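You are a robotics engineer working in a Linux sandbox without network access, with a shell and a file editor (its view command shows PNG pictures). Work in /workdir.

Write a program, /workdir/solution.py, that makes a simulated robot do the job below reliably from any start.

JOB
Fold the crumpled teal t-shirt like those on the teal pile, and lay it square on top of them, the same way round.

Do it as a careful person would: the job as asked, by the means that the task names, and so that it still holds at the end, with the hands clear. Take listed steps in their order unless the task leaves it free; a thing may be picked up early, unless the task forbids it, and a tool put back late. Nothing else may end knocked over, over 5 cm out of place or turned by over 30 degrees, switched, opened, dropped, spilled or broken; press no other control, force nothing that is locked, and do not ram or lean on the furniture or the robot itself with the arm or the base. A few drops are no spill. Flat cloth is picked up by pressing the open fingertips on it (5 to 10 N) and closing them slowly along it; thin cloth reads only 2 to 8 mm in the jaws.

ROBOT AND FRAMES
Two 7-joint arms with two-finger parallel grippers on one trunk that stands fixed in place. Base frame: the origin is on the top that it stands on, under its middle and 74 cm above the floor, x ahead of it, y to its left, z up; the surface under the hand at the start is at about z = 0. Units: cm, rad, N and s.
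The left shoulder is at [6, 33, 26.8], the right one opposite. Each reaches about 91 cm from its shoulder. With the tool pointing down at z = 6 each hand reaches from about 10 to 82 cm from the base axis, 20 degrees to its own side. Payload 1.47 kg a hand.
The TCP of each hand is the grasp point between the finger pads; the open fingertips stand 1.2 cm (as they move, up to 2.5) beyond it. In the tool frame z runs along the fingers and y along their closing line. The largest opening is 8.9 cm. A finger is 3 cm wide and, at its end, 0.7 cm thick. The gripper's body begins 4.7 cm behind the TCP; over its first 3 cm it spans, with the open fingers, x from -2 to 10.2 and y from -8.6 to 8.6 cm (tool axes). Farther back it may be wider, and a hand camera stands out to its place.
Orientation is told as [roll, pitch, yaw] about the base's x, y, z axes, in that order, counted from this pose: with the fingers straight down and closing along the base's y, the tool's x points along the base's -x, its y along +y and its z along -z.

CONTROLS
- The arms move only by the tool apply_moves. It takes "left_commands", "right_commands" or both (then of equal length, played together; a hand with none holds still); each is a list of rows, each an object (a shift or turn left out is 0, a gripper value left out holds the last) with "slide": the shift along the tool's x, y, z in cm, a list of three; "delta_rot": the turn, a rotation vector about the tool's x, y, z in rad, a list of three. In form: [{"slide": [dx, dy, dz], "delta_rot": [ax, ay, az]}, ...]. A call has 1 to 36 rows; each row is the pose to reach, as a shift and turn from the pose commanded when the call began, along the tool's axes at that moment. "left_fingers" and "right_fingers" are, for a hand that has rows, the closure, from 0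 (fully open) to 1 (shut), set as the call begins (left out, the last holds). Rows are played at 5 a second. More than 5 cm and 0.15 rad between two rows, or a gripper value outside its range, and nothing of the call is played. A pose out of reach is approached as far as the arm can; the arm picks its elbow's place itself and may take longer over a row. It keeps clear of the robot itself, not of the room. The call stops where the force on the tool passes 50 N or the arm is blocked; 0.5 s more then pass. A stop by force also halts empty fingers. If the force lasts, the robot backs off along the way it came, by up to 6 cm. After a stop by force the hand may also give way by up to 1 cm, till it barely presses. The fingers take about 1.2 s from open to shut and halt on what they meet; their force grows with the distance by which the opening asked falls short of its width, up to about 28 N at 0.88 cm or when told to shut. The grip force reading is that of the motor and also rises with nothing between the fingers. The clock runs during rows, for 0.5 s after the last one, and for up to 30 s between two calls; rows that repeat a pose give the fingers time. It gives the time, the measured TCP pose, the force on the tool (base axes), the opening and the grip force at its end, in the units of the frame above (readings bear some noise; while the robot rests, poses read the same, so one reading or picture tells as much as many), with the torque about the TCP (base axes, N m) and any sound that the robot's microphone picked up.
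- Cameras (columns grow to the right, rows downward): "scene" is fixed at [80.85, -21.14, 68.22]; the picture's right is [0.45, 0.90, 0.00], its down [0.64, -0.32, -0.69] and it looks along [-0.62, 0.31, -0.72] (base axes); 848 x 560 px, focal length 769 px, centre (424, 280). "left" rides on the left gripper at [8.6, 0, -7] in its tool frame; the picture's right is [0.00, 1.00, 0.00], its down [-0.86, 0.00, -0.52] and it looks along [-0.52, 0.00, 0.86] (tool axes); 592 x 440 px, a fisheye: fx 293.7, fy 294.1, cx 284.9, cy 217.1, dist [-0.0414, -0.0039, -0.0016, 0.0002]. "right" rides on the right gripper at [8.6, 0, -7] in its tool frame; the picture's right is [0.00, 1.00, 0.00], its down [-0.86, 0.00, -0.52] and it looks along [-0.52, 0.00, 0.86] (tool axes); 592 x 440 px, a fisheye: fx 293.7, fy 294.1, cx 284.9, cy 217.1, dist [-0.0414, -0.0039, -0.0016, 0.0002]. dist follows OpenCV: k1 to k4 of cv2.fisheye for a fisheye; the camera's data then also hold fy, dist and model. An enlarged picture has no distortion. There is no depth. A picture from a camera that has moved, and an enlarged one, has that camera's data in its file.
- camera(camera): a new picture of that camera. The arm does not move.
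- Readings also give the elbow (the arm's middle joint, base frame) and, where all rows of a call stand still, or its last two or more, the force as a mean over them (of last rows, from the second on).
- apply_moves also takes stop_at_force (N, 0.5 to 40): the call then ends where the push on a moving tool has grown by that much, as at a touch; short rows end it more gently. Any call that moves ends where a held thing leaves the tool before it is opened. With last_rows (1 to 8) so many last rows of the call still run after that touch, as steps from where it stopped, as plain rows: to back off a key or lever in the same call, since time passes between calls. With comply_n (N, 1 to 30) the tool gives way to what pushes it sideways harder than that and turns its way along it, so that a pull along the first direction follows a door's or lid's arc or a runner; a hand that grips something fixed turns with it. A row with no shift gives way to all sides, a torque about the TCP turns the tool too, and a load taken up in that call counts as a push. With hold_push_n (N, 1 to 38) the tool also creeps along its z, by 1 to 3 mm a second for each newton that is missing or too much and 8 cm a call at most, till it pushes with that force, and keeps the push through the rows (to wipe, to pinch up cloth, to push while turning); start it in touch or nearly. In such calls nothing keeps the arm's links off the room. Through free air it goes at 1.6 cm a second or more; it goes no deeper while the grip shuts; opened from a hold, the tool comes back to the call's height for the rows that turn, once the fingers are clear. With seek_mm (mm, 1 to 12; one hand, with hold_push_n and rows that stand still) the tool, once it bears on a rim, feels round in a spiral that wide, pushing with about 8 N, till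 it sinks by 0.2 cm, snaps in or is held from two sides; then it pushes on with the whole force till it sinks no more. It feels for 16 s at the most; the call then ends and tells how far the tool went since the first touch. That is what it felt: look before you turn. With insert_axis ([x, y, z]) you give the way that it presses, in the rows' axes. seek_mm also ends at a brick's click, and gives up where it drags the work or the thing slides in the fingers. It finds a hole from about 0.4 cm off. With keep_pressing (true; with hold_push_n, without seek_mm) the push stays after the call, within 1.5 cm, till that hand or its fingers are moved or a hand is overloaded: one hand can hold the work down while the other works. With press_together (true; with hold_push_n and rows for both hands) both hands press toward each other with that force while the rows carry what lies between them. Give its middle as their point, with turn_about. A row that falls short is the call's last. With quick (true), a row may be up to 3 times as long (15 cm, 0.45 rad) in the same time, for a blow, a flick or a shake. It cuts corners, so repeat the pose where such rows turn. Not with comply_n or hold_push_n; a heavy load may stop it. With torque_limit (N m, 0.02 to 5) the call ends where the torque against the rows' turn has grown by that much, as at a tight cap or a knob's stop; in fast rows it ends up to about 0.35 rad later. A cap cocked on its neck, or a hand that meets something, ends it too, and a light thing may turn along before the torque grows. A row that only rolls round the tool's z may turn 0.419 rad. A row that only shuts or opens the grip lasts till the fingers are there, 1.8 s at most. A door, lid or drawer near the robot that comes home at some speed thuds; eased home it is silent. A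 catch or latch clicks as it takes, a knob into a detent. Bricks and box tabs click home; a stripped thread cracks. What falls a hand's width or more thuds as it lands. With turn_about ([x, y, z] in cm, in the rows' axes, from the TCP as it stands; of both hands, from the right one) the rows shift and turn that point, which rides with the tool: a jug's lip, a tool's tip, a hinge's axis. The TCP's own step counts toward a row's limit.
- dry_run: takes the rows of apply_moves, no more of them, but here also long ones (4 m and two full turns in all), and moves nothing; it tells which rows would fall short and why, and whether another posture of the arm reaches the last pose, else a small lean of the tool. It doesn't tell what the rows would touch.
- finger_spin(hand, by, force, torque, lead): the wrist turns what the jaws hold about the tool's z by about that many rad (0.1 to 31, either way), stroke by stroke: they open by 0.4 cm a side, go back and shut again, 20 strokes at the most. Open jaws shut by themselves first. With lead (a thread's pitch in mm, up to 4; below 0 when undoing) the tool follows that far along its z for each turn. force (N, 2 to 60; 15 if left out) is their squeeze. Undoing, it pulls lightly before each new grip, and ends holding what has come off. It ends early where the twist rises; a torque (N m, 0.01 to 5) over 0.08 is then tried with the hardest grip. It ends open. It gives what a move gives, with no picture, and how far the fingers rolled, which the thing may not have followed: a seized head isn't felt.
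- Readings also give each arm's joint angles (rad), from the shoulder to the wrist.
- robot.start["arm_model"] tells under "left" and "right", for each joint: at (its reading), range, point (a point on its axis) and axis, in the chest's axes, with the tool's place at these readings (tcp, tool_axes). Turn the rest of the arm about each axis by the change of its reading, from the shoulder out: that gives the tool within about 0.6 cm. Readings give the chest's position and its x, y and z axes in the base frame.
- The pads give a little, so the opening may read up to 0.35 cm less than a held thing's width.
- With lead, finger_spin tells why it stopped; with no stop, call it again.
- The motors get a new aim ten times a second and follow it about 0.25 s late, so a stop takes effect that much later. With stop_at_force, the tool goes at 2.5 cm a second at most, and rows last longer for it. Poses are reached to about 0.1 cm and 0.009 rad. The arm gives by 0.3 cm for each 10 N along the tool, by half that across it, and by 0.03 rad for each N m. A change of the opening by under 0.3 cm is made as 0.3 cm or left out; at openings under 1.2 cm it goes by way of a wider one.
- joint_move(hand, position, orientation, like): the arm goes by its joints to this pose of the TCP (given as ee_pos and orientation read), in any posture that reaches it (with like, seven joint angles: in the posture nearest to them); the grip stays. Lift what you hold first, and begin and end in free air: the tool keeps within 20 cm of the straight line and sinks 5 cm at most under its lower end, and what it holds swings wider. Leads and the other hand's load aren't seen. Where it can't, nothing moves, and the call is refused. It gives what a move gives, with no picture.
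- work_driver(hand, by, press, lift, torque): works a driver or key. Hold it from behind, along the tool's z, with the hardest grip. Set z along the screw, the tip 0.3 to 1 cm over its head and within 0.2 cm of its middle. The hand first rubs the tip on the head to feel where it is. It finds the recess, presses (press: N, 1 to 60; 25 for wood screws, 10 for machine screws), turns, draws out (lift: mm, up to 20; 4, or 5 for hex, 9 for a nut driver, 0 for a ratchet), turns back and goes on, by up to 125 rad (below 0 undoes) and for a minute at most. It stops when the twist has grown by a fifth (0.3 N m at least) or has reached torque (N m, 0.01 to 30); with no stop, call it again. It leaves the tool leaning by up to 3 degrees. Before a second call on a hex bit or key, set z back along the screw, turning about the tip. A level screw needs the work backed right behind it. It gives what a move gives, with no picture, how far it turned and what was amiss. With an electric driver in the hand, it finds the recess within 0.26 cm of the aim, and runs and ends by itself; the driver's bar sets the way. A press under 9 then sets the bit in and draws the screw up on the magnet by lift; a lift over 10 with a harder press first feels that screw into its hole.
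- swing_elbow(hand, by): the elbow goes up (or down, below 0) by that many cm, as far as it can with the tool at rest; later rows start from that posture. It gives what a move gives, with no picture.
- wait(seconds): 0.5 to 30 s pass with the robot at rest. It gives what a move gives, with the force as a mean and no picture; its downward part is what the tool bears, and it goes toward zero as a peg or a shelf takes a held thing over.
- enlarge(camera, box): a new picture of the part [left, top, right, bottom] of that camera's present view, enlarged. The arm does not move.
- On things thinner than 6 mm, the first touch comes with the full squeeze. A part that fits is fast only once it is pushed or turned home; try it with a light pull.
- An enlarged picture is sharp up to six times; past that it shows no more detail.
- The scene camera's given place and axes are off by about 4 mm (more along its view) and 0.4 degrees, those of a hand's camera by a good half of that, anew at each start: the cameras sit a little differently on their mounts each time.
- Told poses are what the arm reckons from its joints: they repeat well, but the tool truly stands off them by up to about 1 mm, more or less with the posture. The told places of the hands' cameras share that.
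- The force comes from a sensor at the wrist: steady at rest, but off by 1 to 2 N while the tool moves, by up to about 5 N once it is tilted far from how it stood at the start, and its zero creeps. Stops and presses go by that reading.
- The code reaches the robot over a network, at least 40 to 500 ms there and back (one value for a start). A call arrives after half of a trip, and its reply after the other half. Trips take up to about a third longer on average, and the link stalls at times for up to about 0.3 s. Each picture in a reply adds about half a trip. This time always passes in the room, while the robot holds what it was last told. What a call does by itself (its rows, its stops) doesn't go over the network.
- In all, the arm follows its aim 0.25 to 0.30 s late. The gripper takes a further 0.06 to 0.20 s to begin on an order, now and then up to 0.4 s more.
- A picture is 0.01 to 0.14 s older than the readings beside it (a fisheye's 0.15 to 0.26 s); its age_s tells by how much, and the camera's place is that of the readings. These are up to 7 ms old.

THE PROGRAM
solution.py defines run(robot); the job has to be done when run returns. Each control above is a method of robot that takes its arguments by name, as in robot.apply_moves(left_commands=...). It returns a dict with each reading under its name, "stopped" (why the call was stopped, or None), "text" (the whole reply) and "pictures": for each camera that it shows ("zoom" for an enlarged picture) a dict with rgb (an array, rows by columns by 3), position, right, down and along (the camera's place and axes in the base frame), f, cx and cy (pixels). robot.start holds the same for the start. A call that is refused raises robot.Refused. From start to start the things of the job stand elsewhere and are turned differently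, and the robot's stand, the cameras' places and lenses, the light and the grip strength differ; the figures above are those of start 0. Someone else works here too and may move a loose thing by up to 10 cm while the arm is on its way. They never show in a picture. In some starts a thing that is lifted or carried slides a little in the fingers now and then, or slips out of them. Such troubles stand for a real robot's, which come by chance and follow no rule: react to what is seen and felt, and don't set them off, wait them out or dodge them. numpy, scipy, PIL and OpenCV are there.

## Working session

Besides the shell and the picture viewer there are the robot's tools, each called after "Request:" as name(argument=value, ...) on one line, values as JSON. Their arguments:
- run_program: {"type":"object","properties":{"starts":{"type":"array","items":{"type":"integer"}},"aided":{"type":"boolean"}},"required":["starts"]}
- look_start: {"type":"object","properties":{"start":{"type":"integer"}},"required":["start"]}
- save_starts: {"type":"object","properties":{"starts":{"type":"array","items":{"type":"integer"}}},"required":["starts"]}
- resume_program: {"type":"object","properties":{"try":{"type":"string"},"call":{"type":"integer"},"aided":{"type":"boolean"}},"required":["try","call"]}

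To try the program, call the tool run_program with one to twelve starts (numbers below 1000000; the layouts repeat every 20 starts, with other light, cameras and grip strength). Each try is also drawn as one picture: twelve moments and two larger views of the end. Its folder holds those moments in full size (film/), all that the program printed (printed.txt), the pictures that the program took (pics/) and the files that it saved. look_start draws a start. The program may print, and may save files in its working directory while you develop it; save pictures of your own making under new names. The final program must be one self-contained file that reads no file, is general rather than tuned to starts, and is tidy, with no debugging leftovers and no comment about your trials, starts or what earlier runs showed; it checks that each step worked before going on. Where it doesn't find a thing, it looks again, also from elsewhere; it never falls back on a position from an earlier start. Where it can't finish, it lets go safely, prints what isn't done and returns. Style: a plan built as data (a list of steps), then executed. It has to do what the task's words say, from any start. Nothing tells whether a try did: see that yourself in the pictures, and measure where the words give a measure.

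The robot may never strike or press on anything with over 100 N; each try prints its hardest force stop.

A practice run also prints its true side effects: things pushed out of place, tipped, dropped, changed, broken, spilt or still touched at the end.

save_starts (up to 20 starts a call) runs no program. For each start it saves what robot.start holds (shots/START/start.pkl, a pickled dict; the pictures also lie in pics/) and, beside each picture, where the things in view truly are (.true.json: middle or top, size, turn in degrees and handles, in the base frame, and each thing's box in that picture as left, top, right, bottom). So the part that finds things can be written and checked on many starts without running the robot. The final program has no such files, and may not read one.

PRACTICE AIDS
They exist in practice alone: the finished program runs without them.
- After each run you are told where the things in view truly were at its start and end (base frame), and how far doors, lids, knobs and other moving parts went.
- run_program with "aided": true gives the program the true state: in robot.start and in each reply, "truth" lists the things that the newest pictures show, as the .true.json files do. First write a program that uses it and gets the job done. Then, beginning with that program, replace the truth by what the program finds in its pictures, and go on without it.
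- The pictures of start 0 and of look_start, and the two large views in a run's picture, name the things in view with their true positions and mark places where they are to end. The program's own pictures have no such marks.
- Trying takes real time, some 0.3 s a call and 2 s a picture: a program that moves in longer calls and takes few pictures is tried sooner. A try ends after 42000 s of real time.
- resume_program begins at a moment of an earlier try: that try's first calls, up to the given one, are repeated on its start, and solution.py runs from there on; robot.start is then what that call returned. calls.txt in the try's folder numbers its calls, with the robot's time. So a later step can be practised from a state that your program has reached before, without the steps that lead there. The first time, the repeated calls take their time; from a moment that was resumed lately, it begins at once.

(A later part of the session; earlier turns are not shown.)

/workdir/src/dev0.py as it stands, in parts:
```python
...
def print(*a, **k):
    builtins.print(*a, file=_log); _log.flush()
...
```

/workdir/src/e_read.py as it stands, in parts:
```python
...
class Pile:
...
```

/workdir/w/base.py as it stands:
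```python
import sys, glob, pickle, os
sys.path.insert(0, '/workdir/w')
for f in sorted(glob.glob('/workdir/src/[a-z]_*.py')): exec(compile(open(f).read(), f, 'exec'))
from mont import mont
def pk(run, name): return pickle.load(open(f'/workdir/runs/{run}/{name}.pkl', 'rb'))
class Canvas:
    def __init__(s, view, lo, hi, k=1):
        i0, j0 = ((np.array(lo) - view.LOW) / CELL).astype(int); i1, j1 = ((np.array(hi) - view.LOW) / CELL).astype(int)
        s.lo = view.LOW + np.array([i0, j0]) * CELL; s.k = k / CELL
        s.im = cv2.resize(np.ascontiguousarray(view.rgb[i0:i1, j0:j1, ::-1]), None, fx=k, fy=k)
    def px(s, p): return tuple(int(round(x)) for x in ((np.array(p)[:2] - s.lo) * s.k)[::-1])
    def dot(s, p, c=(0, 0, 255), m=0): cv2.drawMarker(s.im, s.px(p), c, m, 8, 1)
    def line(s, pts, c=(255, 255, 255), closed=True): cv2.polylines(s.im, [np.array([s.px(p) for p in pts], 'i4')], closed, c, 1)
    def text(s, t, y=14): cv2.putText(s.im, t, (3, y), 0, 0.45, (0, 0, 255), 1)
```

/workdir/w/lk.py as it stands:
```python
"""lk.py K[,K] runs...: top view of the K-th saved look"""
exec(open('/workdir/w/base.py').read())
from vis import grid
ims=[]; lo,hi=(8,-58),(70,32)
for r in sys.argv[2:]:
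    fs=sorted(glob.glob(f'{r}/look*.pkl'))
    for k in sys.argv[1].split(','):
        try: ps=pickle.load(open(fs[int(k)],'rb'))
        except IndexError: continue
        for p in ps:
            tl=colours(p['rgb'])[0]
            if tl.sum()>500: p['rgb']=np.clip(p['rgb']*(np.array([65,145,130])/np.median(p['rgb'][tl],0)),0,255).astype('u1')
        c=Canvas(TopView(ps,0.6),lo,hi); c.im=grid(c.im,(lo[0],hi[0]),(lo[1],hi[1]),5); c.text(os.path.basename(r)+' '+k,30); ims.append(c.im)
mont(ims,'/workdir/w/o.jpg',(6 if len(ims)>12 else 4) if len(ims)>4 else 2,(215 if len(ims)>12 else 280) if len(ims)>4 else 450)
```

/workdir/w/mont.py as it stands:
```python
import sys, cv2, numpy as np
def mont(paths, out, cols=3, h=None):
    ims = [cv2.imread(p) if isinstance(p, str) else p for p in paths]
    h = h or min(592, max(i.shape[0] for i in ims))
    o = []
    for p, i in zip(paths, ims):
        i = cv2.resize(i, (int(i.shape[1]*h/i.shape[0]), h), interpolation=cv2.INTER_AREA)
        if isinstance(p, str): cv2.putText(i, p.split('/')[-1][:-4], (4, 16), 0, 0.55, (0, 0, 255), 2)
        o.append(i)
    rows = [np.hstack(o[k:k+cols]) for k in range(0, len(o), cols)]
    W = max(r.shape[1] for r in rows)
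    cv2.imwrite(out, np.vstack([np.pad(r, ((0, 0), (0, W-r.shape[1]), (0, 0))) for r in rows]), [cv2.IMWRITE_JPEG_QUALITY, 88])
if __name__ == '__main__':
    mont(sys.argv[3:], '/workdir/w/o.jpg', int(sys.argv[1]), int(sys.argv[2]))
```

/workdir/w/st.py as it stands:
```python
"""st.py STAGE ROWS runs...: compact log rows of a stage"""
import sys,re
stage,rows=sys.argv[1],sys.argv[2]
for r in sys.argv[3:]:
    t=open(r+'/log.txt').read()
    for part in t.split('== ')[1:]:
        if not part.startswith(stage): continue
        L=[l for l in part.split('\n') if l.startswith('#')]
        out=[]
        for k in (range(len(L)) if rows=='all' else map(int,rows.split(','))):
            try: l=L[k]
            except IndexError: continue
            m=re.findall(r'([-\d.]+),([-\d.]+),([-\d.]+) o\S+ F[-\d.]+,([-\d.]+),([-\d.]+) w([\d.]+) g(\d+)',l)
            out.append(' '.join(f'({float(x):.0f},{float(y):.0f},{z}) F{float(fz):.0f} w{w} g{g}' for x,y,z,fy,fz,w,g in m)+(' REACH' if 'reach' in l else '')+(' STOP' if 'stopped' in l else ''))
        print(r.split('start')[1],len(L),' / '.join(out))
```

Request:
run_program(starts=[79,80,81,82,83,84,86,87,88,89,91,92], aided=true)

```text
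start 79: the program ran to its end; ended at 90 s after 64 calls; force stops 0; side effects: none; picture: runs/022_start79/film.png
truly, at the start (base frame, cm): teal t-shirt middle [41.6, 6.7, 2.0], its own corners (two of the hem, then the upper outer ends) [[54.1, 11.0, 0.2], [49.4, 13.2, 0.2], [49.5, 9.9, 0.5], [44.1, 13.3, 6.8]], the middle of its top edge [42.7, -18.0, 0.8], 26% lying open; folded teal t-shirt middle [42.0, 49.9, 2.9], turned 91.0 degrees; folded teal t-shirt middle [41.4, 50.7, 0.9], turned 89.0 degrees
truly, at the end (base frame, cm): teal t-shirt middle [41.0, -0.1, 0.6], its own corners (two of the hem, then the upper outer ends) [[50.3, -35.6, 1.1], [24.6, -34.4, 0.2], [18.3, 11.8, 0.1], [39.7, 18.0, 1.4]], the middle of its top edge [42.8, 23.1, 1.6], 69% lying open; folded teal t-shirt middle [42.0, 49.9, 2.9], turned 91.0 degrees; folded teal t-shirt middle [41.4, 50.7, 0.9], turned 89.0 degrees
TROUBLE lay_again the shirt does not lie spread out face down

start 80: the program ran to its end; ended at 159 s after 115 calls; force stops 0; side effects: shirt is still touched; picture: runs/022_start80/film.png
truly, at the start (base frame, cm): teal t-shirt middle [47.2, 4.0, 2.0], its own corners (two of the hem, then the upper outer ends) [[60.3, 6.1, 0.2], [56.1, 9.0, 0.2], [55.6, 5.8, 0.5], [50.9, 10.1, 6.8]], the middle of its top edge [44.0, -20.5, 0.8], 26% lying open; folded teal t-shirt middle [47.0, 45.0, 2.9], turned 91.0 degrees; folded teal t-shirt middle [46.4, 45.7, 0.9], turned 89.0 degrees
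truly, at the end (base frame, cm): teal t-shirt middle [43.4, 3.7, 1.3], its own corners (two of the hem, then the upper outer ends) [[51.5, 18.9, 2.0], [33.6, 16.2, 1.6], [45.9, 8.9, 2.0], [36.9, 9.1, 0.8]], the middle of its top edge [42.9, 22.1, 0.2], 27% lying open
TROUBLE carry the hands would meet

start 81: the program ran to its end; ended at 182 s after 122 calls; force stops 0; side effects: none; picture: runs/022_start81/film.png
truly, at the start (base frame, cm): teal t-shirt middle [46.5, -11.9, 2.0], its own corners (two of the hem, then the upper outer ends) [[59.4, -9.2, 0.2], [55.0, -6.4, 0.2], [54.7, -9.7, 0.5], [49.8, -5.6, 6.8]], the middle of its top edge [44.5, -36.6, 0.8], 26% lying open; folded teal t-shirt middle [42.0, 34.9, 2.9], turned 91.0 degrees; folded teal t-shirt middle [41.4, 35.7, 0.9], turned 89.0 degrees
truly, at the end (base frame, cm): teal t-shirt middle [45.3, 35.2, 5.3], its own corners (two of the hem, then the upper outer ends) [[29.9, 24.4, 4.9], [28.3, 48.1, 5.3], [37.8, 35.5, 4.6], [37.5, 35.2, 6.0]], the middle of its top edge [28.8, 36.7, 4.4], 28% lying open; folded teal t-shirt middle [42.0, 34.9, 2.9], turned 91.0 degrees; folded teal t-shirt middle [41.4, 35.7, 0.9], turned 89.0 degrees

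start 82: the program ran to its end; ended at 208 s after 114 calls; force stops 0; side effects: shirt is still touched; picture: runs/022_start82/film.png
truly, at the start (base frame, cm): teal t-shirt middle [48.5, 1.2, 2.0], its own corners (two of the hem, then the upper outer ends) [[61.0, 5.4, 0.2], [56.3, 7.6, 0.2], [56.4, 4.4, 0.5], [51.0, 7.8, 6.8]], the middle of its top edge [49.3, -23.5, 0.8], 26% lying open; folded teal t-shirt middle [47.0, 45.0, 2.9], turned 91.0 degrees
truly, at the end (base frame, cm): teal t-shirt middle [43.9, 2.6, 1.4], its own corners (two of the hem, then the upper outer ends) [[51.3, 14.1, 2.5], [33.4, 7.7, 1.9], [49.5, 10.0, 2.0], [36.2, 10.1, 0.6]], the middle of its top edge [44.5, 22.8, 0.2], 29% lying open
TROUBLE carry the hands would meet

start 83: the program ran to its end; ended at 197 s after 114 calls; force stops 0; side effects: shirt is still touched; picture: runs/022_start83/film.png
truly, at the start (base frame, cm): teal t-shirt middle [51.4, -4.4, 2.0], its own corners (two of the hem, then the upper outer ends) [[64.6, -3.5, 0.2], [60.6, -0.2, 0.2], [59.9, -3.4, 0.5], [55.6, 1.3, 6.8]], the middle of its top edge [46.0, -28.6, 0.8], 26% lying open; folded teal t-shirt middle [47.0, 45.0, 2.9], turned 91.0 degrees; folded teal t-shirt middle [46.4, 45.7, 0.9], turned 89.0 degrees
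truly, at the end (base frame, cm): teal t-shirt middle [45.0, 5.6, 1.2], its own corners (two of the hem, then the upper outer ends) [[49.3, 12.1, 3.6], [40.9, 17.4, 3.3], [50.3, 8.2, 2.1], [37.0, 10.2, 0.5]], the middle of its top edge [44.7, 22.5, 0.2], 25% lying open
TROUBLE carry the hands would meet

start 84: the program ran to its end; ended at 192 s after 115 calls; force stops 0; side effects: shirt is still touched; picture: runs/022_start84/film.png
truly, at the start (base frame, cm): teal t-shirt middle [47.1, 2.4, 2.0], its own corners (two of the hem, then the upper outer ends) [[60.2, 3.5, 0.2], [56.3, 6.8, 0.2], [55.5, 3.6, 0.5], [51.2, 8.2, 6.8]], the middle of its top edge [41.9, -21.8, 0.8], 26% lying open; folded teal t-shirt middle [47.0, 50.0, 2.9], turned 91.0 degrees; folded teal t-shirt middle [46.4, 50.7, 0.9], turned 89.0 degrees
truly, at the end (base frame, cm): teal t-shirt middle [44.6, 8.5, 1.4], its own corners (two of the hem, then the upper outer ends) [[52.5, 19.7, 3.3], [36.1, 14.7, 4.2], [45.7, 13.4, 1.1], [37.8, 14.7, 0.5]], the middle of its top edge [43.4, 27.2, 0.2], 28% lying open
TROUBLE carry the hands would meet

start 86: the program ran to its end; ended at 192 s after 124 calls; force stops 0; side effects: none; picture: runs/022_start86/film.png
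truly, at the start (base frame, cm): teal t-shirt middle [49.4, -3.4, 2.0], its own corners (two of the hem, then the upper outer ends) [[62.5, -1.5, 0.2], [58.3, 1.5, 0.2], [57.7, -1.7, 0.5], [53.1, 2.7, 6.8]], the middle of its top edge [45.8, -27.9, 0.8], 26% lying open
truly, at the end (base frame, cm): teal t-shirt middle [49.1, 44.5, 5.3], its own corners (two of the hem, then the upper outer ends) [[38.3, 30.4, 4.7], [38.7, 58.6, 4.0], [37.6, 45.4, 4.0], [39.5, 41.2, 4.5]], the middle of its top edge [29.5, 45.1, 4.1], 33% lying open

start 87: the program ran to its end; ended at 87 s after 60 calls; force stops 0; side effects: shirt is still touched; picture: runs/022_start87/film.png
truly, at the start (base frame, cm): teal t-shirt middle [49.2, -9.0, 2.0], its own corners (two of the hem, then the upper outer ends) [[62.4, -8.9, 0.2], [58.7, -5.4, 0.2], [57.7, -8.5, 0.5], [53.7, -3.6, 6.8]], the middle of its top edge [42.3, -32.8, 0.8], 26% lying open; folded teal t-shirt middle [47.0, 34.9, 2.9], turned 91.0 degrees; folded teal t-shirt middle [46.4, 35.7, 0.9], turned 89.0 degrees
truly, at the end (base frame, cm): teal t-shirt middle [40.3, -15.3, 0.7], its own corners (two of the hem, then the upper outer ends) [[49.9, -51.0, 0.8], [24.4, -50.1, 0.2], [16.4, -3.4, 0.1], [39.3, 3.5, 1.1]], the middle of its top edge [42.7, 7.5, 1.2], 69% lying open; folded teal t-shirt middle [47.0, 34.9, 2.9], turned 91.0 degrees; folded teal t-shirt middle [46.4, 35.7, 0.9], turned 89.0 degrees
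TROUBLE lay_again a pose is out of reach

start 88: the program ran to its end; ended at 193 s after 127 calls; force stops 0; side effects: none; picture: runs/022_start88/film.png
truly, at the start (base frame, cm): teal t-shirt middle [43.0, 5.1, 2.0], its own corners (two of the hem, then the upper outer ends) [[55.2, 10.2, 0.2], [50.4, 12.0, 0.2], [50.7, 8.8, 0.5], [45.1, 11.9, 6.8]], the middle of its top edge [45.5, -19.5, 0.8], 26% lying open; folded teal t-shirt middle [42.0, 49.9, 2.9], turned 91.0 degrees; folded teal t-shirt middle [41.4, 50.7, 0.9], turned 89.0 degrees
truly, at the end (base frame, cm): teal t-shirt middle [44.1, 50.0, 5.5], its own corners (two of the hem, then the upper outer ends) [[32.8, 42.9, 4.4], [32.7, 64.4, 3.7], [34.8, 51.9, 4.9], [35.0, 50.1, 6.0]], the middle of its top edge [24.2, 49.4, 4.1], 31% lying open; folded teal t-shirt middle [42.0, 49.9, 2.9], turned 91.0 degrees; folded teal t-shirt middle [41.4, 50.7, 0.9], turned 89.0 degrees

start 89: the program ran to its end; ended at 185 s after 121 calls; force stops 0; side effects: none; picture: runs/022_start89/film.png
truly, at the start (base frame, cm): teal t-shirt middle [47.6, -0.4, 2.0], its own corners (two of the hem, then the upper outer ends) [[60.8, -1.4, 0.2], [57.3, 2.5, 0.2], [56.1, -0.6, 0.5], [52.5, 4.7, 6.8]], the middle of its top edge [38.8, -23.5, 0.8], 26% lying open; folded teal t-shirt middle [47.0, 45.0, 2.9], turned 91.0 degrees; folded teal t-shirt middle [46.4, 45.7, 0.9], turned 89.0 degrees
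truly, at the end (base frame, cm): teal t-shirt middle [50.0, 43.8, 5.3], its own corners (two of the hem, then the upper outer ends) [[36.5, 32.5, 4.5], [34.8, 57.5, 4.3], [41.6, 45.8, 5.4], [41.4, 43.5, 5.5]], the middle of its top edge [32.9, 41.0, 4.1], 30% lying open; folded teal t-shirt middle [47.0, 45.0, 2.9], turned 91.0 degrees; folded teal t-shirt middle [46.4, 45.7, 0.9], turned 89.0 degrees

start 91: the program ran to its end; ended at 184 s after 112 calls; force stops 0; side effects: shirt is still touched; picture: runs/022_start91/film.png
truly, at the start (base frame, cm): teal t-shirt middle [44.0, 2.6, 2.0], its own corners (two of the hem, then the upper outer ends) [[57.2, 3.2, 0.2], [53.3, 6.6, 0.2], [52.5, 3.5, 0.5], [48.2, 8.3, 6.8]], the middle of its top edge [38.1, -21.4, 0.8], 26% lying open; folded teal t-shirt middle [42.0, 44.9, 2.9], turned 91.0 degrees; folded teal t-shirt middle [41.4, 45.7, 0.9], turned 89.0 degrees
truly, at the end (base frame, cm): teal t-shirt middle [44.3, 5.4, 1.4], its own corners (two of the hem, then the upper outer ends) [[54.7, 8.6, 4.3], [35.5, 12.3, 3.3], [47.8, 10.1, 1.7], [37.5, 10.9, 0.5]], the middle of its top edge [43.5, 23.5, 0.2], 26% lying open
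TROUBLE carry the hands would meet

start 92: the program ran to its end; ended at 173 s after 112 calls; force stops 0; side effects: shirt is still touched; picture: runs/022_start92/film.png
truly, at the start (base frame, cm): teal t-shirt middle [43.6, -1.8, 2.0], its own corners (two of the hem, then the upper outer ends) [[56.6, 0.2, 0.2], [52.4, 3.2, 0.2], [51.9, -0.1, 0.5], [47.2, 4.3, 6.8]], the middle of its top edge [40.2, -26.3, 0.8], 26% lying open; folded teal t-shirt middle [37.0, 44.9, 2.9], turned 91.0 degrees; folded teal t-shirt middle [36.4, 45.7, 0.9], turned 89.0 degrees
truly, at the end (base frame, cm): teal t-shirt middle [43.8, 2.5, 1.2], its own corners (two of the hem, then the upper outer ends) [[53.0, 14.6, 1.4], [37.0, 10.8, 4.1], [46.4, 7.7, 1.2], [37.2, 9.8, 0.5]], the middle of its top edge [44.4, 21.6, 0.2], 28% lying open
TROUBLE carry the hands would meet
```

```bash
cd /workdir; cat > w/ws.py <<'E'
import glob,re,sys
for r in sys.argv[1:]:
    t=open(r+'/log.txt').read()
    out=[]
    for l in t.split('\n'):
        if l.startswith('flat'):
            c=re.search(r'collar (\S+)',l).group(1)[:5]; s=eval(l.split('sides ')[1]); L=re.search(r'len (\S+)',l).group(1)
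            out.append((c,L,' '.join('%.0f'%(b-a) for a,b in s)))
    w=re.search(r'near .* width (\S{4})',t)
    e=re.search(r'^end .*array\(\[(.*?)\]\), u.*length=(\S{4}).*width=(\S{4}).*top=(\S{3})',t,re.M)
    print(r.split('start')[1],'c',*[o[0] for o in out[:3]],'W',w and w.group(1),*['L%s[%s]'%(o[1],o[2]) for o in out[3:]],e.groups() if e else '')
E
python3 w/ws.py runs/022_*; python3 w/lk.py 1,2,4,5 runs/022_start{79,80,81,82,83,84}; cp w/o.jpg w/o1.jpg;  python3 w/lk.py 1,2,4,5 runs/022_start{86,87,88,89,91,92}; cp w/o.jpg w/o2.jpg; grep -v TRUTH runs/022_start87/log.txt | tail -4 | cut -c1-400
```

```text
79 c None None W None 
80 c -13.8 -13.1 -13.5 W 27.4 L67.1[25 26 26 28 28 27 27] L35.4[25 29 29 29] 
81 c -15.4 -14.9 -15.5 W 28.8 L67.2[28 28 28 29 29 28 28] L32.4[28 29 29] ('43.3, 35.5', '35.8', '29.8', '6.0')
82 c -13.1 -11.4 -11.7 W 27.3 L66.6[24 25 24 25 26 27 27] L36.2[25 29 30 29] 
83 c -13.4 -13.2 -13.6 W 27.3 L68.2[26 26 26 26 26 27 26] L33.5[26 28 28 26] 
84 c -13.9 -12.7 -13.8 W 27.2 L66.6[25 25 27 28 29 29 29] L35.5[25 29 29 29] 
86 c -15.8 -15.4 -15.3 W 29.2 L67.5[28 28 28 29 29 29 29] L36.0[29 31 31 30] ('47.89, 44.98', '37.9', '31.8', '6.0')
87 c None W None 
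88 c -14.1 -13.1 -13.5 W 27.5 L67.8[26 26 26 27 27 27 27] L36.3[27 30 30 30] ('42. , 50.6', '37.5', '29.6', '6.2')
89 c -14.3 -13.6 -13.7 W 27.6 L66.8[27 27 28 28 28 29 29] L34.1[27 30 30 29] ('48.73, 44.94', '36.0', '31.3', '6.2')
91 c -14.3 -13.2 -13.4 W 27.2 L67.2[25 26 26 27 27 28 27] L34.1[25 27 28 28] 
92 c -13.8 -13.4 -13.2 W 27.6 L66.4[25 26 25 27 27 27 27] L36.4[25 28 30 29] 
#57 t=83 apply 57.9,6.0,3.8 o0.49,0.00,1.57 F-0.3,0.5,-0.4 w0.55 g28 j-0.9,1.8,-0.8 e35,30,30 | 57.7,-48.3,3.7 o-0.50,0.00,-1.56 F0.0,0.6,0.6 w0.4 g28 j0.2,1.5,-2.0 e32,-33,40
#58 t=85 apply 57.9,6.0,3.8 o0.50,-0.01,1.57 F-0.1,0.7,-0.2 w3.08 g0 j-0.9,1.8,-0.8 e36,30,30 | 57.7,-48.3,3.7 o-0.50,0.00,-1.56 F0.3,0.4,0.6 w3.08 g0 j0.2,1.5,-2.0 e32,-33,40
#59 t=86 apply 58.2,6.0,4.5 o0.49,0.00,1.57 F0.1,0.8,-0.1 w3.08 g0 j-1.1,1.9,-0.7 e36,30,28 | 59.5,-48.2,7.8 o-0.50,0.00,-1.56 F-0.5,0.4,-0.1 w3.08 g0 j0.2,1.6,-2.0 e33,-34,40 left hand out of reach, approached as far as the arm can: row 1 (row 1: joint 1 at its end (1 is at the shoulder); short by 3.6 cm and 0.0 rad)
TROUBLE a pose is out of reach
```

View /workdir/w/o1.jpg

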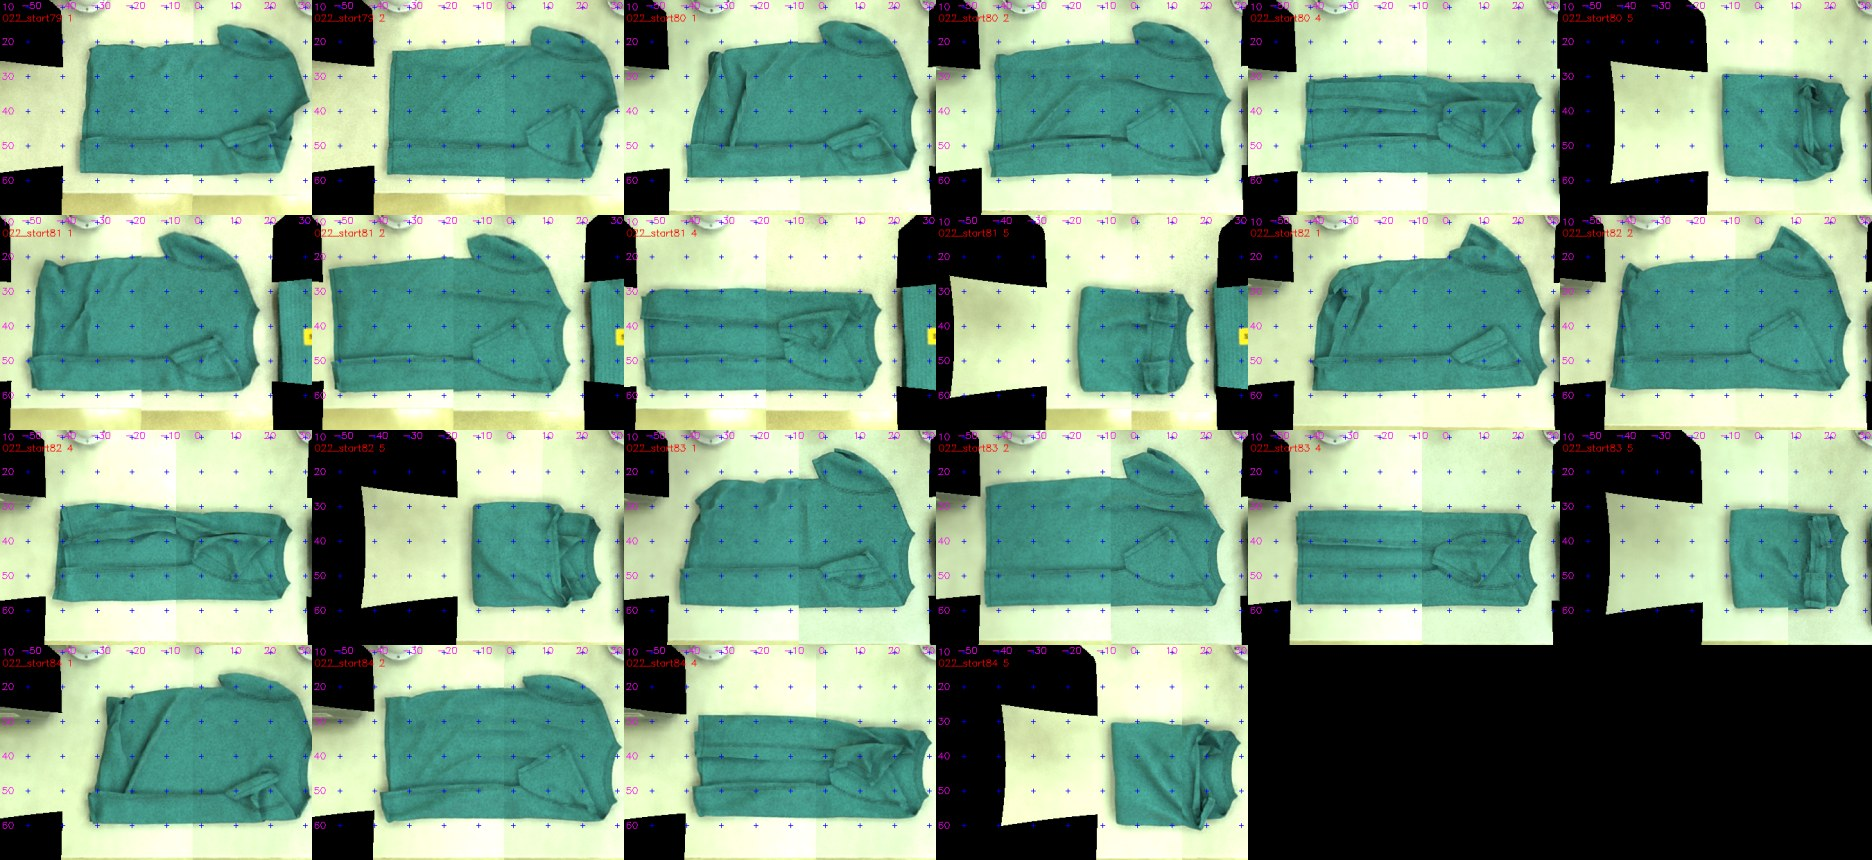

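View /workdir/w/o2.jpg

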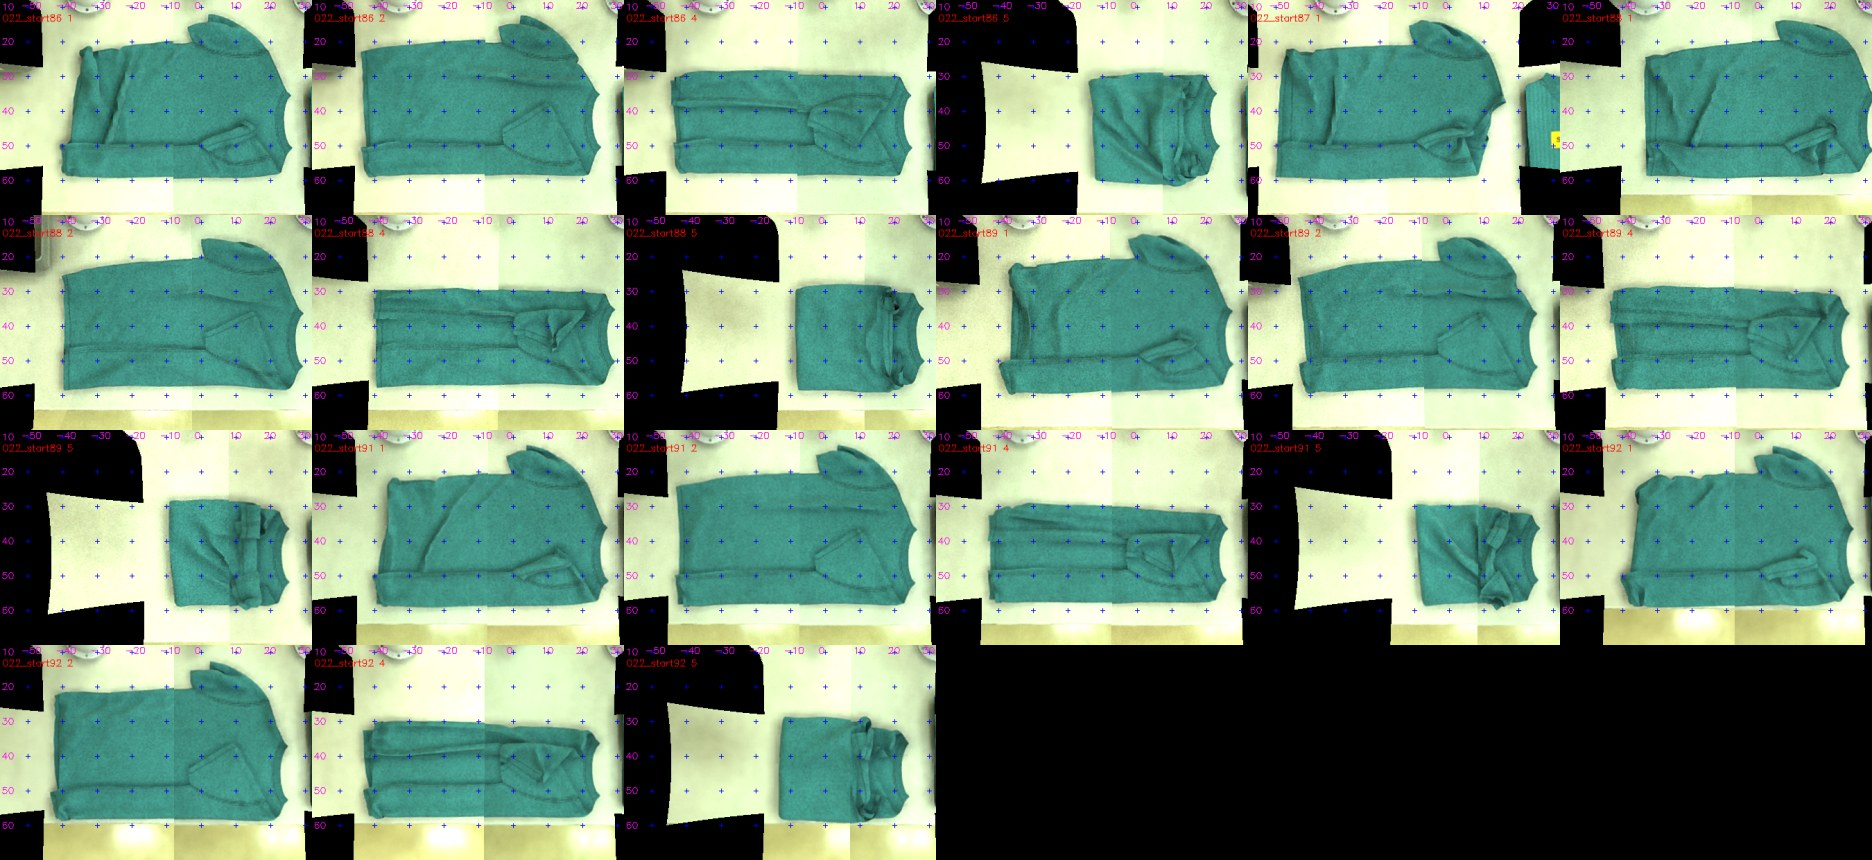

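```bash
cd /workdir; python3 w/pv.py h runs/022_start{81,86,88,89}; grep -v TRUTH runs/022_start80/log.txt | tail -4 | cut -c1-260; grep -v TRUTH runs/022_start87/log.txt | grep -o '^#[0-9]* .*e[-0-9,]* |' | awk '{print $1,$4,$9,$10}' | sed -n '12,40p' | tr '\n' ';'; echo; python3 w/st.py fold_up_hem 3 runs/022_*; grep -h -A7 '== fold_up_hem' runs/022_start84/log.txt | cut -c1-200
```

```text
#112 t=156 apply 31.9,-9.9,3.1 o-0.25,0.00,3.10 F-0.3,0.3,0.1 w5.47 g0 j-0.2,0.9,1.2 e16,16,49 | 56.0,-9.3,3.1 o0.25,0.00,-0.04 F0.2,-0.3,-0.2 w5.47 g0 j0.4,0.6,-3.1 e24,-26,50
#113 t=158 apply 31.8,-10.0,3.3 o-0.25,0.00,3.10 F0.7,1.0,2.3 w0.76 g15 j-0.2,0.9,1.2 e16,16,49 | 56.1,-9.4,3.3 o0.26,0.00,-0.04 F0.3,-0.1,2.6 w0.53 g17 j0.4,0.6,-3.0 e24,-27,50
#114 t=159 apply 31.9,-10.0,3.3 o-0.25,0.00,3.10 F0.7,0.7,2.7 w0.76 g14 j-0.2,0.9,1.2 e16,16,49 | 56.2,-9.3,3.4 o0.26,-0.00,-0.04 F0.0,0.1,3.2 w0.46 g28 j0.4,0.6,-3.0 e24,-27,50
TROUBLE the hands would meet
#27 52.9,-4.8,8.6 j0.2,0.9,-1.7 e20,17,48;#28 37.2,-1.0,20.1 j0.0,1.0,-1.4 e10,29,56;#30 37.2,-1.0,20.1 j0.0,1.0,-1.4 e10,29,56;#31 37.2,-1.0,20.1 j0.0,1.0,-1.4 e10,29,56;#32 37.2,-1.0,20.1 j0.0,1.0,-1.4 e10,29,56;#34 37.5,6.5,54.0 j0.0,2.1,-0.9 e11,28,56;#35 37.5,7.5,53.9 j0.0,2.1,-0.9 e11,29,56;#36 37.5,8.5,53.9 j0.0,2.0,-0.9 e10,30,56;#38 16.0,19.8,62.1 j0.2,1.9,-0.6 e-3,49,50;#39 73.2,5.3,5.4 j0.4,1.1,-1.3 e31,19,36;#40 43.0,4.6,4.3 j-0.3,0.2,-0.5 e12,22,54;#41 43.0,4.6,4.3 j-0.3,0.2,-0.5 e12,21,54;#42 41.6,4.6,16.0 j-0.6,0.6,-0.4 e10,34,56;#44 41.4,11.1,38.0 j-0.3,1.3,-0.7 e11,48,52;#47 57.6,6.6,7.7 j-0.6,1.2,-0.7 e31,34,44;#50 57.8,6.6,2.8 j-0.7,1.1,-0.7 e32,34,41;#51 57.7,6.5,3.1 j-0.7,1.1,-0.7 e32,34,41;#52 22.4,6.5,42.0 j-0.3,1.7,-0.2 e13,48,52;#53 22.4,6.9,41.9 j-0.3,1.7,-0.2 e13,48,51;#54 22.4,7.4,42.0 j-0.3,1.7,-0.2 e13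,48,51;#55 22.4,7.9,41.9 j-0.3,1.7,-0.2 e13,49,51;#57 57.9,6.0,3.8 j-0.9,1.8,-0.8 e35,30,30;#58 57.9,6.0,3.8 j-0.9,1.8,-0.8 e36,30,30;#59 58.2,6.0,4.5 j-1.1,1.9,-0.7 e36,30,28;
80 9 (32,-39,3.2) F6 w0.42 g11 (56,-41,2.8) F6 w0.53 g7
81 8 (32,-49,2.8) F6 w0.36 g27 (56,-50,2.9) F5 w0.47 g28
82 9 (31,-39,2.9) F4 w0.35 g4 (56,-41,2.7) F4 w0.33 g28
83 8 (33,-42,3.1) F5 w0.36 g28 (56,-42,2.9) F6 w0.4 g27
84 9 (29,-35,2.8) F1 w0.37 g9 (56,-36,2.9) F9 w0.43 g28
86 8 (30,-42,3.0) F4 w0.24 g21 (56,-42,2.9) F8 w0.43 g21
88 9 (31,-38,2.9) F4 w0.24 g28 (56,-38,2.8) F4 w0.53 g8
89 8 (31,-40,3.0) F5 w0.4 g28 (56,-41,2.9) F8 w0.52 g28
91 8 (32,-40,3.0) F3 w0.25 g28 (56,-41,2.8) F7 w0.55 g28
92 8 (31,-41,3.2) F6 w0.28 g28 (57,-40,3.0) F9 w0.4 g28
== fold_up_hem
#89 t=145 apply 30.2,-0.0,24.5 o0.00,-0.00,1.56 F0.3,0.3,0.4 w4.43 g0 j0.0,1.1,-0.7 e5,33,56 | 55.5,-35.9,24.6 o0.01,-0.00,-1.58 F0.3,-0.3,0.0 w4.37 g0 j0.1,1.2,-1.7 e14,-31,56
#90 t=148 apply 29.2,-35.1,7.8 o-0.10,0.14,2.35 F0.5,0.4,0.1 w4.43 g0 j-0.3,1.1,0.6 e15,6,37 | 55.6,-36.0,7.6 o-0.10,0.00,-2.37 F0.1,0.1,-0.1 w4.37 g0 j0.6,1.0,-1.3 e22,-24,50
#93 t=153 apply 29.3,-35.1,2.9 o-0.10,0.14,2.35 F0.4,0.5,0.3 w4.43 g0 j-0.3,1.0,0.6 e15,6,36 | 55.7,-36.1,2.7 o-0.10,-0.00,-2.37 F0.1,0.0,2.2 w4.4 g0 j0.7,0.9,-1.3 e24,-23,48
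#94 t=154 apply 29.3,-35.0,2.8 o-0.10,0.14,2.35 F1.2,0.5,1.4 w0.37 g9 j-0.3,1.0,0.6 e15,6,35 | 55.7,-36.0,2.9 o-0.10,0.01,-2.37 F-1.3,1.2,9.1 w0.43 g28 j0.7,0.9,-1.4 e24,-23,48
#95 t=156 apply 29.3,-35.0,2.8 o-0.10,0.14,2.35 F1.0,0.6,1.3 w0.37 g9 j-0.3,1.0,0.6 e15,6,35 | 55.7,-36.0,2.9 o-0.10,0.01,-2.37 F-1.4,1.2,9.2 w0.43 g28 j0.7,0.9,-1.4 e24,-23,48
#96 t=162 apply 33.0,19.6,5.6 o0.55,-0.03,3.12 F0.4,0.4,0.0 w0.37 g8 j0.9,0.5,-0.6 e7,37,56 | 56.6,18.3,5.4 o-0.07,0.06,3.13 F0.1,-0.6,-0.2 w0.4 g28 j0.9,1.2,0.5 e21,-8,34
#97 t=163 apply 33.0,19.5,5.6 o0.55,-0.02,3.12 F0.2,0.2,0.2 w3.04 g0 j0.9,0.5,-0.6 e7,37,56 | 56.6,18.2,5.4 o-0.07,0.06,3.13 F0.2,0.0,-0.1 w3.13 g0 j0.9,1.2,0.5 e21,-8,34
```

View /workdir/w/o.jpg

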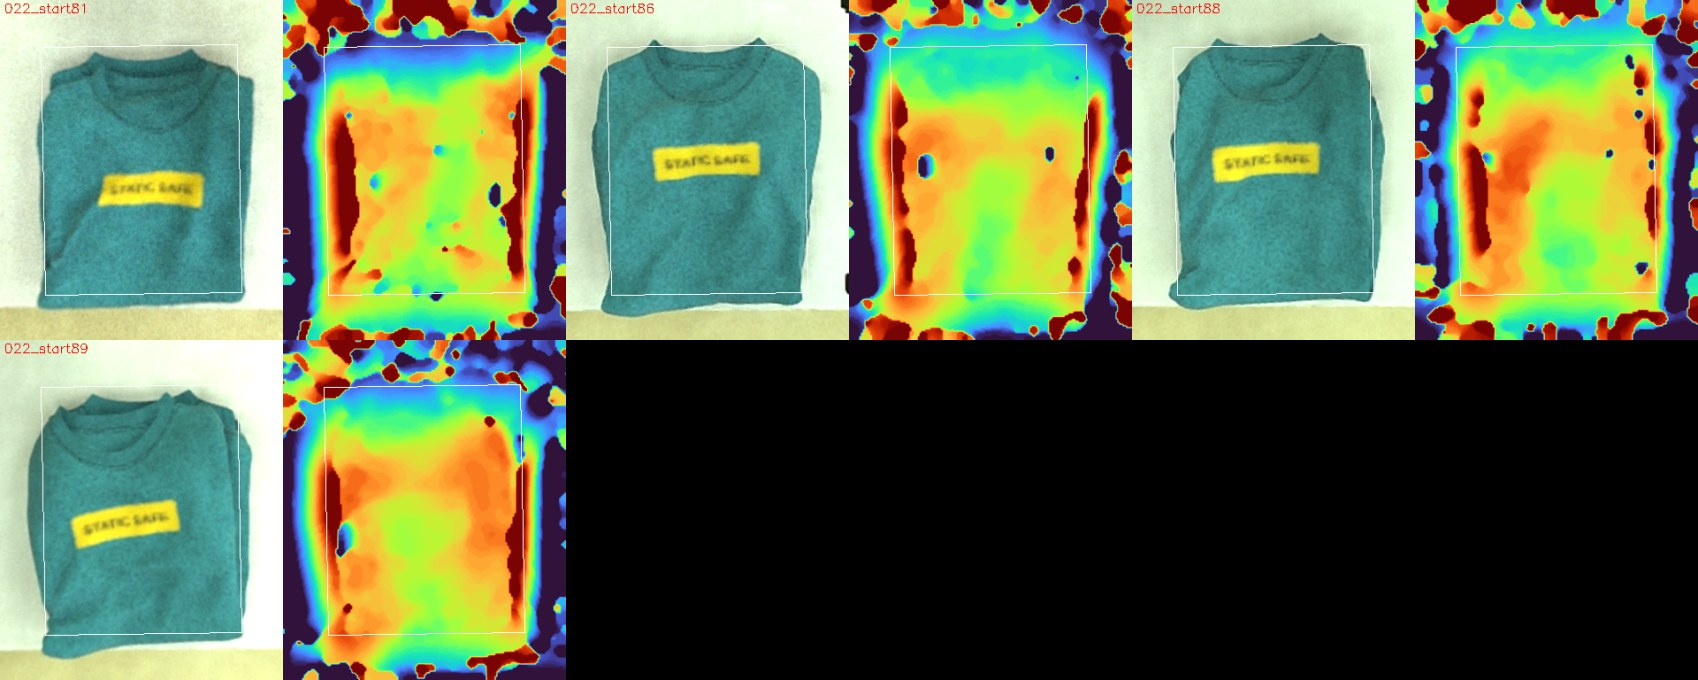

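```bash
cd /workdir; python3 - <<'E'
import glob,re,numpy as np
for r in sorted(glob.glob('runs/02[12]_*')):
    t=open(r+'/log.txt').read()
    if '\nend ' not in t: continue
    c=t.split('== carry')[1]
    L=[l for l in c.split('\n') if l.startswith('#')]
    rows=[]
    for l in L:
        m=re.findall(r'([-\d.]+),([-\d.]+),([-\d.]+) o([-\d.]+),([-\d.]+),([-\d.]+) F([-\d.]+),([-\d.]+),([-\d.]+) w([\d.]+) g(\d+)',l)
        rows.append(np.array(m,float))
    held=[x for x in rows if (x[:,9]<1.5).all()]
    p=[x for x in held if x[0,2]<5][-1]; h=max(held,key=lambda x:x[0,2]); e=held[-1]
    tr=re.findall(r'neck (\[.*?\]).*pile \((\[.*?\])',c)[-1]; n,pl=map(eval,tr)
    f=[l for l in t.split('\n') if l.startswith('flat')][-1]
    print(r[5:],'dy %.1f dx %.1f'%(n[1]-pl[1],n[0]-pl[0]),'| pinch y',p[:,1],'w',p[:,9],'g',p[:,10],'| hang w',h[:,9],'Fy',h[:,7],'oR',h[1,3:6],'| end',e[0,:3],e[1,:3], re.search(r'u=array\(\[.*?,(.*?)\]',f).group(1))
E
```

```text
021_start63 dy -1.4 dx -15.8 | pinch y [-8.8 -8.6] w [0.81 0.81] g [20. 21.] | hang w [0.71 0.71] Fy [-0.5  0.3] oR [ 0.12  0.36 -1.55] | end [61.4 59.3 10.7] [60.5 30.1 10.4]  -0.03
021_start64 dy -1.7 dx -16.1 | pinch y [-8.8 -9.1] w [0.82 0.89] g [19. 24.] | hang w [0.73 0.76] Fy [-1.3 -0.3] oR [ 0.17  0.51 -1.53] | end [60.5 63.2  9.8] [59.2 35.   8.9]  0.01
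021_start68 dy -3.3 dx -15.7 | pinch y [-8.6 -7.8] w [0.72 0.88] g [21. 27.] | hang w [0.64 0.77] Fy [-0.6 -0.3] oR [ 0.11  0.46 -1.55] | end [56.8 64.3 10.1] [55.8 34.6  9.4]  -0.02
021_start69 dy -1.4 dx -16.7 | pinch y [-10.4 -10.9] w [0.77 0.77] g [22. 26.] | hang w [0.67 0.67] Fy [-0.6  0.5] oR [ 0.13  0.38 -1.55] | end [61.4 58.7 10.3] [60.3 30.5  9.7]  -0.04
021_start71 dy 0.1 dx -14.5 | pinch y [-9.1 -8.9] w [0.8 1. ] g [20. 20.] | hang w [0.68 0.84] Fy [-1.3  0.9] oR [ 0.08  0.34 -1.55] | end [56.7 58.9 10.5] [56.  30.6 10.3]  -0.04
021_start72 dy -5.4 dx -19.8 | pinch y [-7.2 -8.1] w [0.76 0.48] g [26. 28.] | hang w [0.68 0.44] Fy [-0.1 -0.3] oR [ 0.04  0.25 -1.56] | end [51.6 61.2 10.5] [51.1 28.4 10.3]  0.03
021_start74 dy 0.3 dx -15.1 | pinch y [ -8.2 -10. ] w [0.84 0.71] g [23. 25.] | hang w [0.78 0.68] Fy [-0.8 -0.2] oR [ 0.14  0.39 -1.54] | end [61.7 57.3 10.5] [60.6 30.8  9.8]  -0.
021_start75 dy -1.0 dx -13.8 | pinch y [-9.8 -9. ] w [0.81 0.84] g [24. 25.] | hang w [0.67 0.75] Fy [-0.2  0.8] oR [ 0.13  0.4  -1.55] | end [61.4 57.6 10.1] [60.5 31.   9.7]  -0.02
021_start78 dy -3.8 dx -16.1 | pinch y [-9.  -8.9] w [0.72 0.76] g [23. 28.] | hang w [0.68 0.68] Fy [-1.4  2.7] oR [ 0.16  0.48 -1.53] | end [61.5 63.5 10. ] [60.2 34.4  9.2]  0.04
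022_start81 dy 1.8 dx -13.2 | pinch y [-14.8 -14.9] w [0.84 0.8 ] g [24. 25.] | hang w [0.72 0.76] Fy [-0.2  0.4] oR [ 0.03  0.11 -1.57] | end [56.4 47.6 10.2] [56.1 22.4 10.3]  -0.04
022_start86 dy 0.2 dx -17.5 | pinch y [-12.6 -10.8] w [0.6  0.84] g [21. 21.] | hang w [0.55 0.65] Fy [0.1 0.1] oR [ 0.14  0.39 -1.53] | end [61.7 57.5 10.2] [60.9 31.3  9.8]  -0.03
022_start88 dy -0.5 dx -17.8 | pinch y [-7.3 -6.7] w [0.68 0.79] g [28. 18.] | hang w [0.65 0.72] Fy [-0.7  1. ] oR [ 0.12  0.5  -1.54] | end [56.3 62.6 10. ] [55.3 36.4  9.7]  -0.02
022_start89 dy -4.0 dx -14.1 | pinch y [-8.  -6.3] w [0.68 0.79] g [27. 23.] | hang w [0.56 0.68] Fy [-0.4  1.2] oR [ 0.14  0.39 -1.54] | end [61.5 57.6  9.9] [60.7 31.   9.7]  -0.04
```

```bash
cd /workdir; ls runs/022_start89/film; python3 w/mont.py 4 330 $(ls runs/022_start89/film/*.png | tail -4) $(ls runs/021_start78/film/*.png | tail -4)
```

```text
00_0s.png
01_17s.png
02_29s.png
03_42s.png
04_56s.png
05_71s.png
06_82s.png
07_99s.png
08_116s.png
09_138s.png
10_160s.png
11_185s.png
```

View /workdir/w/o.jpg

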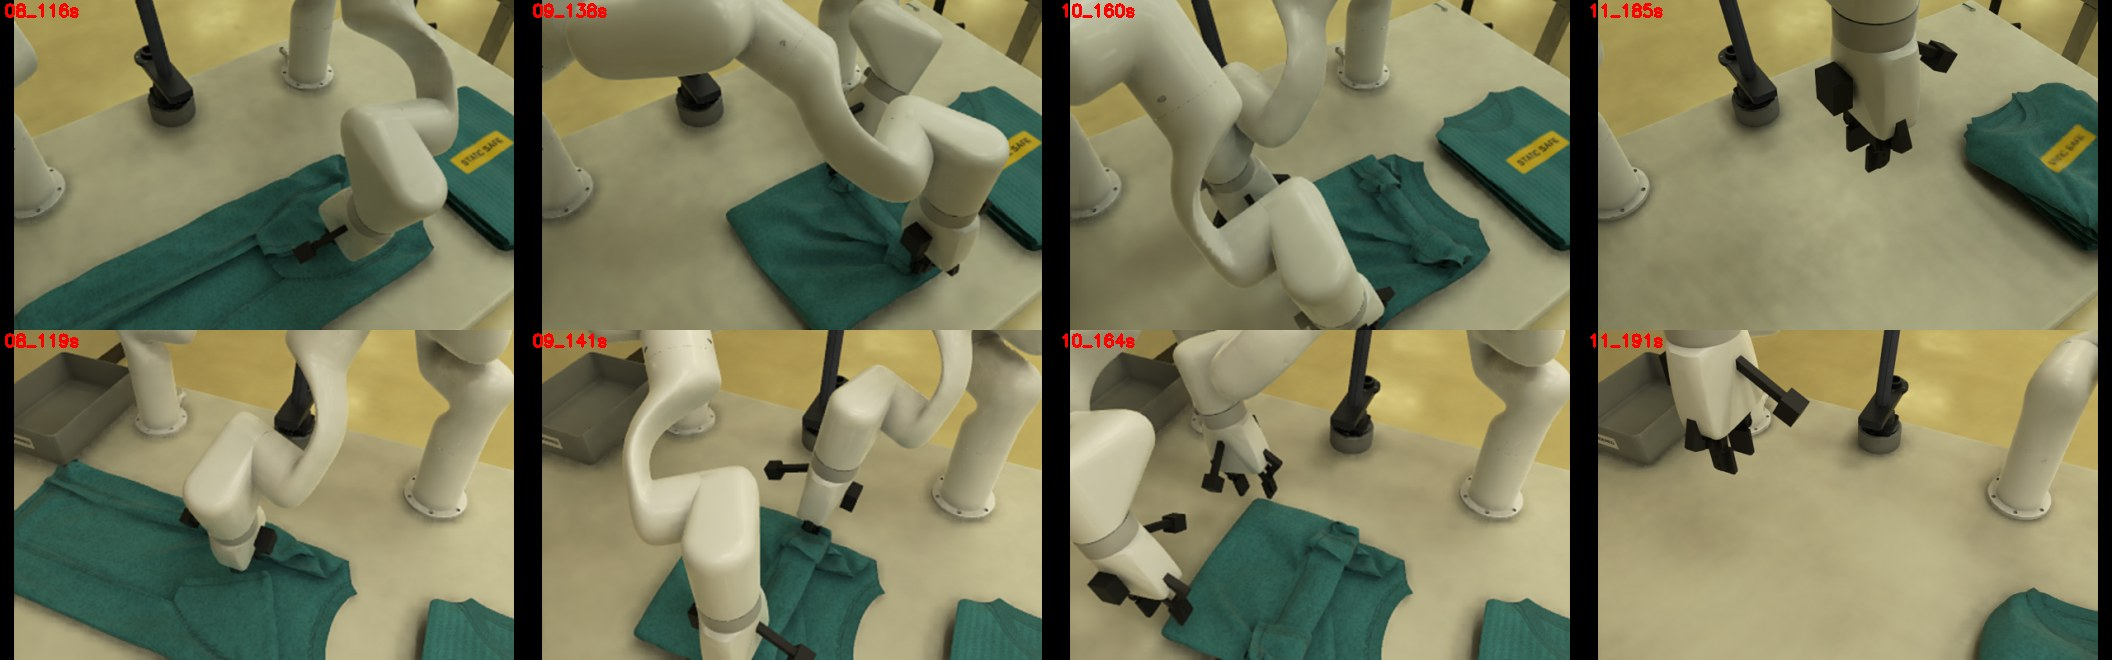

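```bash
cd /workdir; python3 - <<'E'
import glob,re,numpy as np
for r in sorted(glob.glob('runs/02[12]_*')):
    t=open(r+'/log.txt').read()
    if '\nend ' not in t: continue
    b,c=t.split('== carry')
    L=[l for l in c.split('\n') if l.startswith('#')]
    rows=[np.array(re.findall(r'([-\d.]+),([-\d.]+),([-\d.]+) o([-\d.]+),([-\d.]+),([-\d.]+) F([-\d.]+),([-\d.]+),([-\d.]+) w([\d.]+) g(\d+)',l),float) for l in L]
    held=[x for x in rows if (x[:,9]<1.5).all()]
    p=[x for x in held if x[0,2]<5][-1]
    n0=np.array(eval(re.findall(r'neck (\[.*?\])',b)[-1]))[:2]
    n,pl=map(eval,re.findall(r'neck (\[.*?\]).*pile \((\[.*?\])',c)[-1])
    e=p[1,:2]-p[0,:2]; s=np.linalg.norm(e); e/=s; m=p[:,:2].mean(0)
    u=float(re.search(r'pile Pile.*?u=array\(\[.*?,(.*?)\]',t).group(1))
    print(r[5:],'pred dy %.1f  actual %.1f | reach of neck %.1f actual dx %.1f | span %.1f pile u %.2f'%(-(n0-m)@e,n[1]-pl[1],(n0-m)@[-e[1],e[0]],n[0]-pl[0],s,u), 'wdiff %.2f'%(p[0,9]-p[1,9]))
E
```

```text
021_start63 pred dy -0.4  actual -1.4 | reach of neck 30.3 actual dx -15.8 | span 28.5 pile u 0.00 wdiff 0.00
021_start64 pred dy -0.7  actual -1.7 | reach of neck 30.8 actual dx -16.1 | span 26.8 pile u 0.00 wdiff -0.07
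021_start68 pred dy -1.9  actual -3.3 | reach of neck 30.6 actual dx -15.7 | span 28.6 pile u 0.00 wdiff -0.16
021_start69 pred dy -1.5  actual -1.4 | reach of neck 31.2 actual dx -16.7 | span 27.4 pile u 0.00 wdiff 0.00
021_start71 pred dy 0.2  actual 0.1 | reach of neck 30.9 actual dx -14.5 | span 27.3 pile u -0.00 wdiff -0.20
021_start72 pred dy -2.1  actual -5.4 | reach of neck 31.0 actual dx -19.8 | span 32.2 pile u 0.00 wdiff 0.28
021_start74 pred dy 2.0  actual 0.3 | reach of neck 30.8 actual dx -15.1 | span 25.5 pile u 0.00 wdiff 0.13
021_start75 pred dy -1.0  actual -1.0 | reach of neck 30.2 actual dx -13.8 | span 25.7 pile u 0.00 wdiff -0.03
021_start78 pred dy 0.3  actual -3.8 | reach of neck 31.2 actual dx -16.1 | span 28.0 pile u 0.00 wdiff -0.04
022_start81 pred dy 1.1  actual 1.8 | reach of neck 28.7 actual dx -13.2 | span 24.9 pile u 0.00 wdiff 0.04
022_start86 pred dy 0.3  actual 0.2 | reach of neck 33.4 actual dx -17.5 | span 25.3 pile u 0.00 wdiff -0.24
022_start88 pred dy 0.1  actual -0.5 | reach of neck 33.3 actual dx -17.8 | span 24.9 pile u 0.00 wdiff -0.11
022_start89 pred dy -2.3  actual -4.0 | reach of neck 30.3 actual dx -14.1 | span 25.6 pile u 0.02 wdiff -0.11
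```

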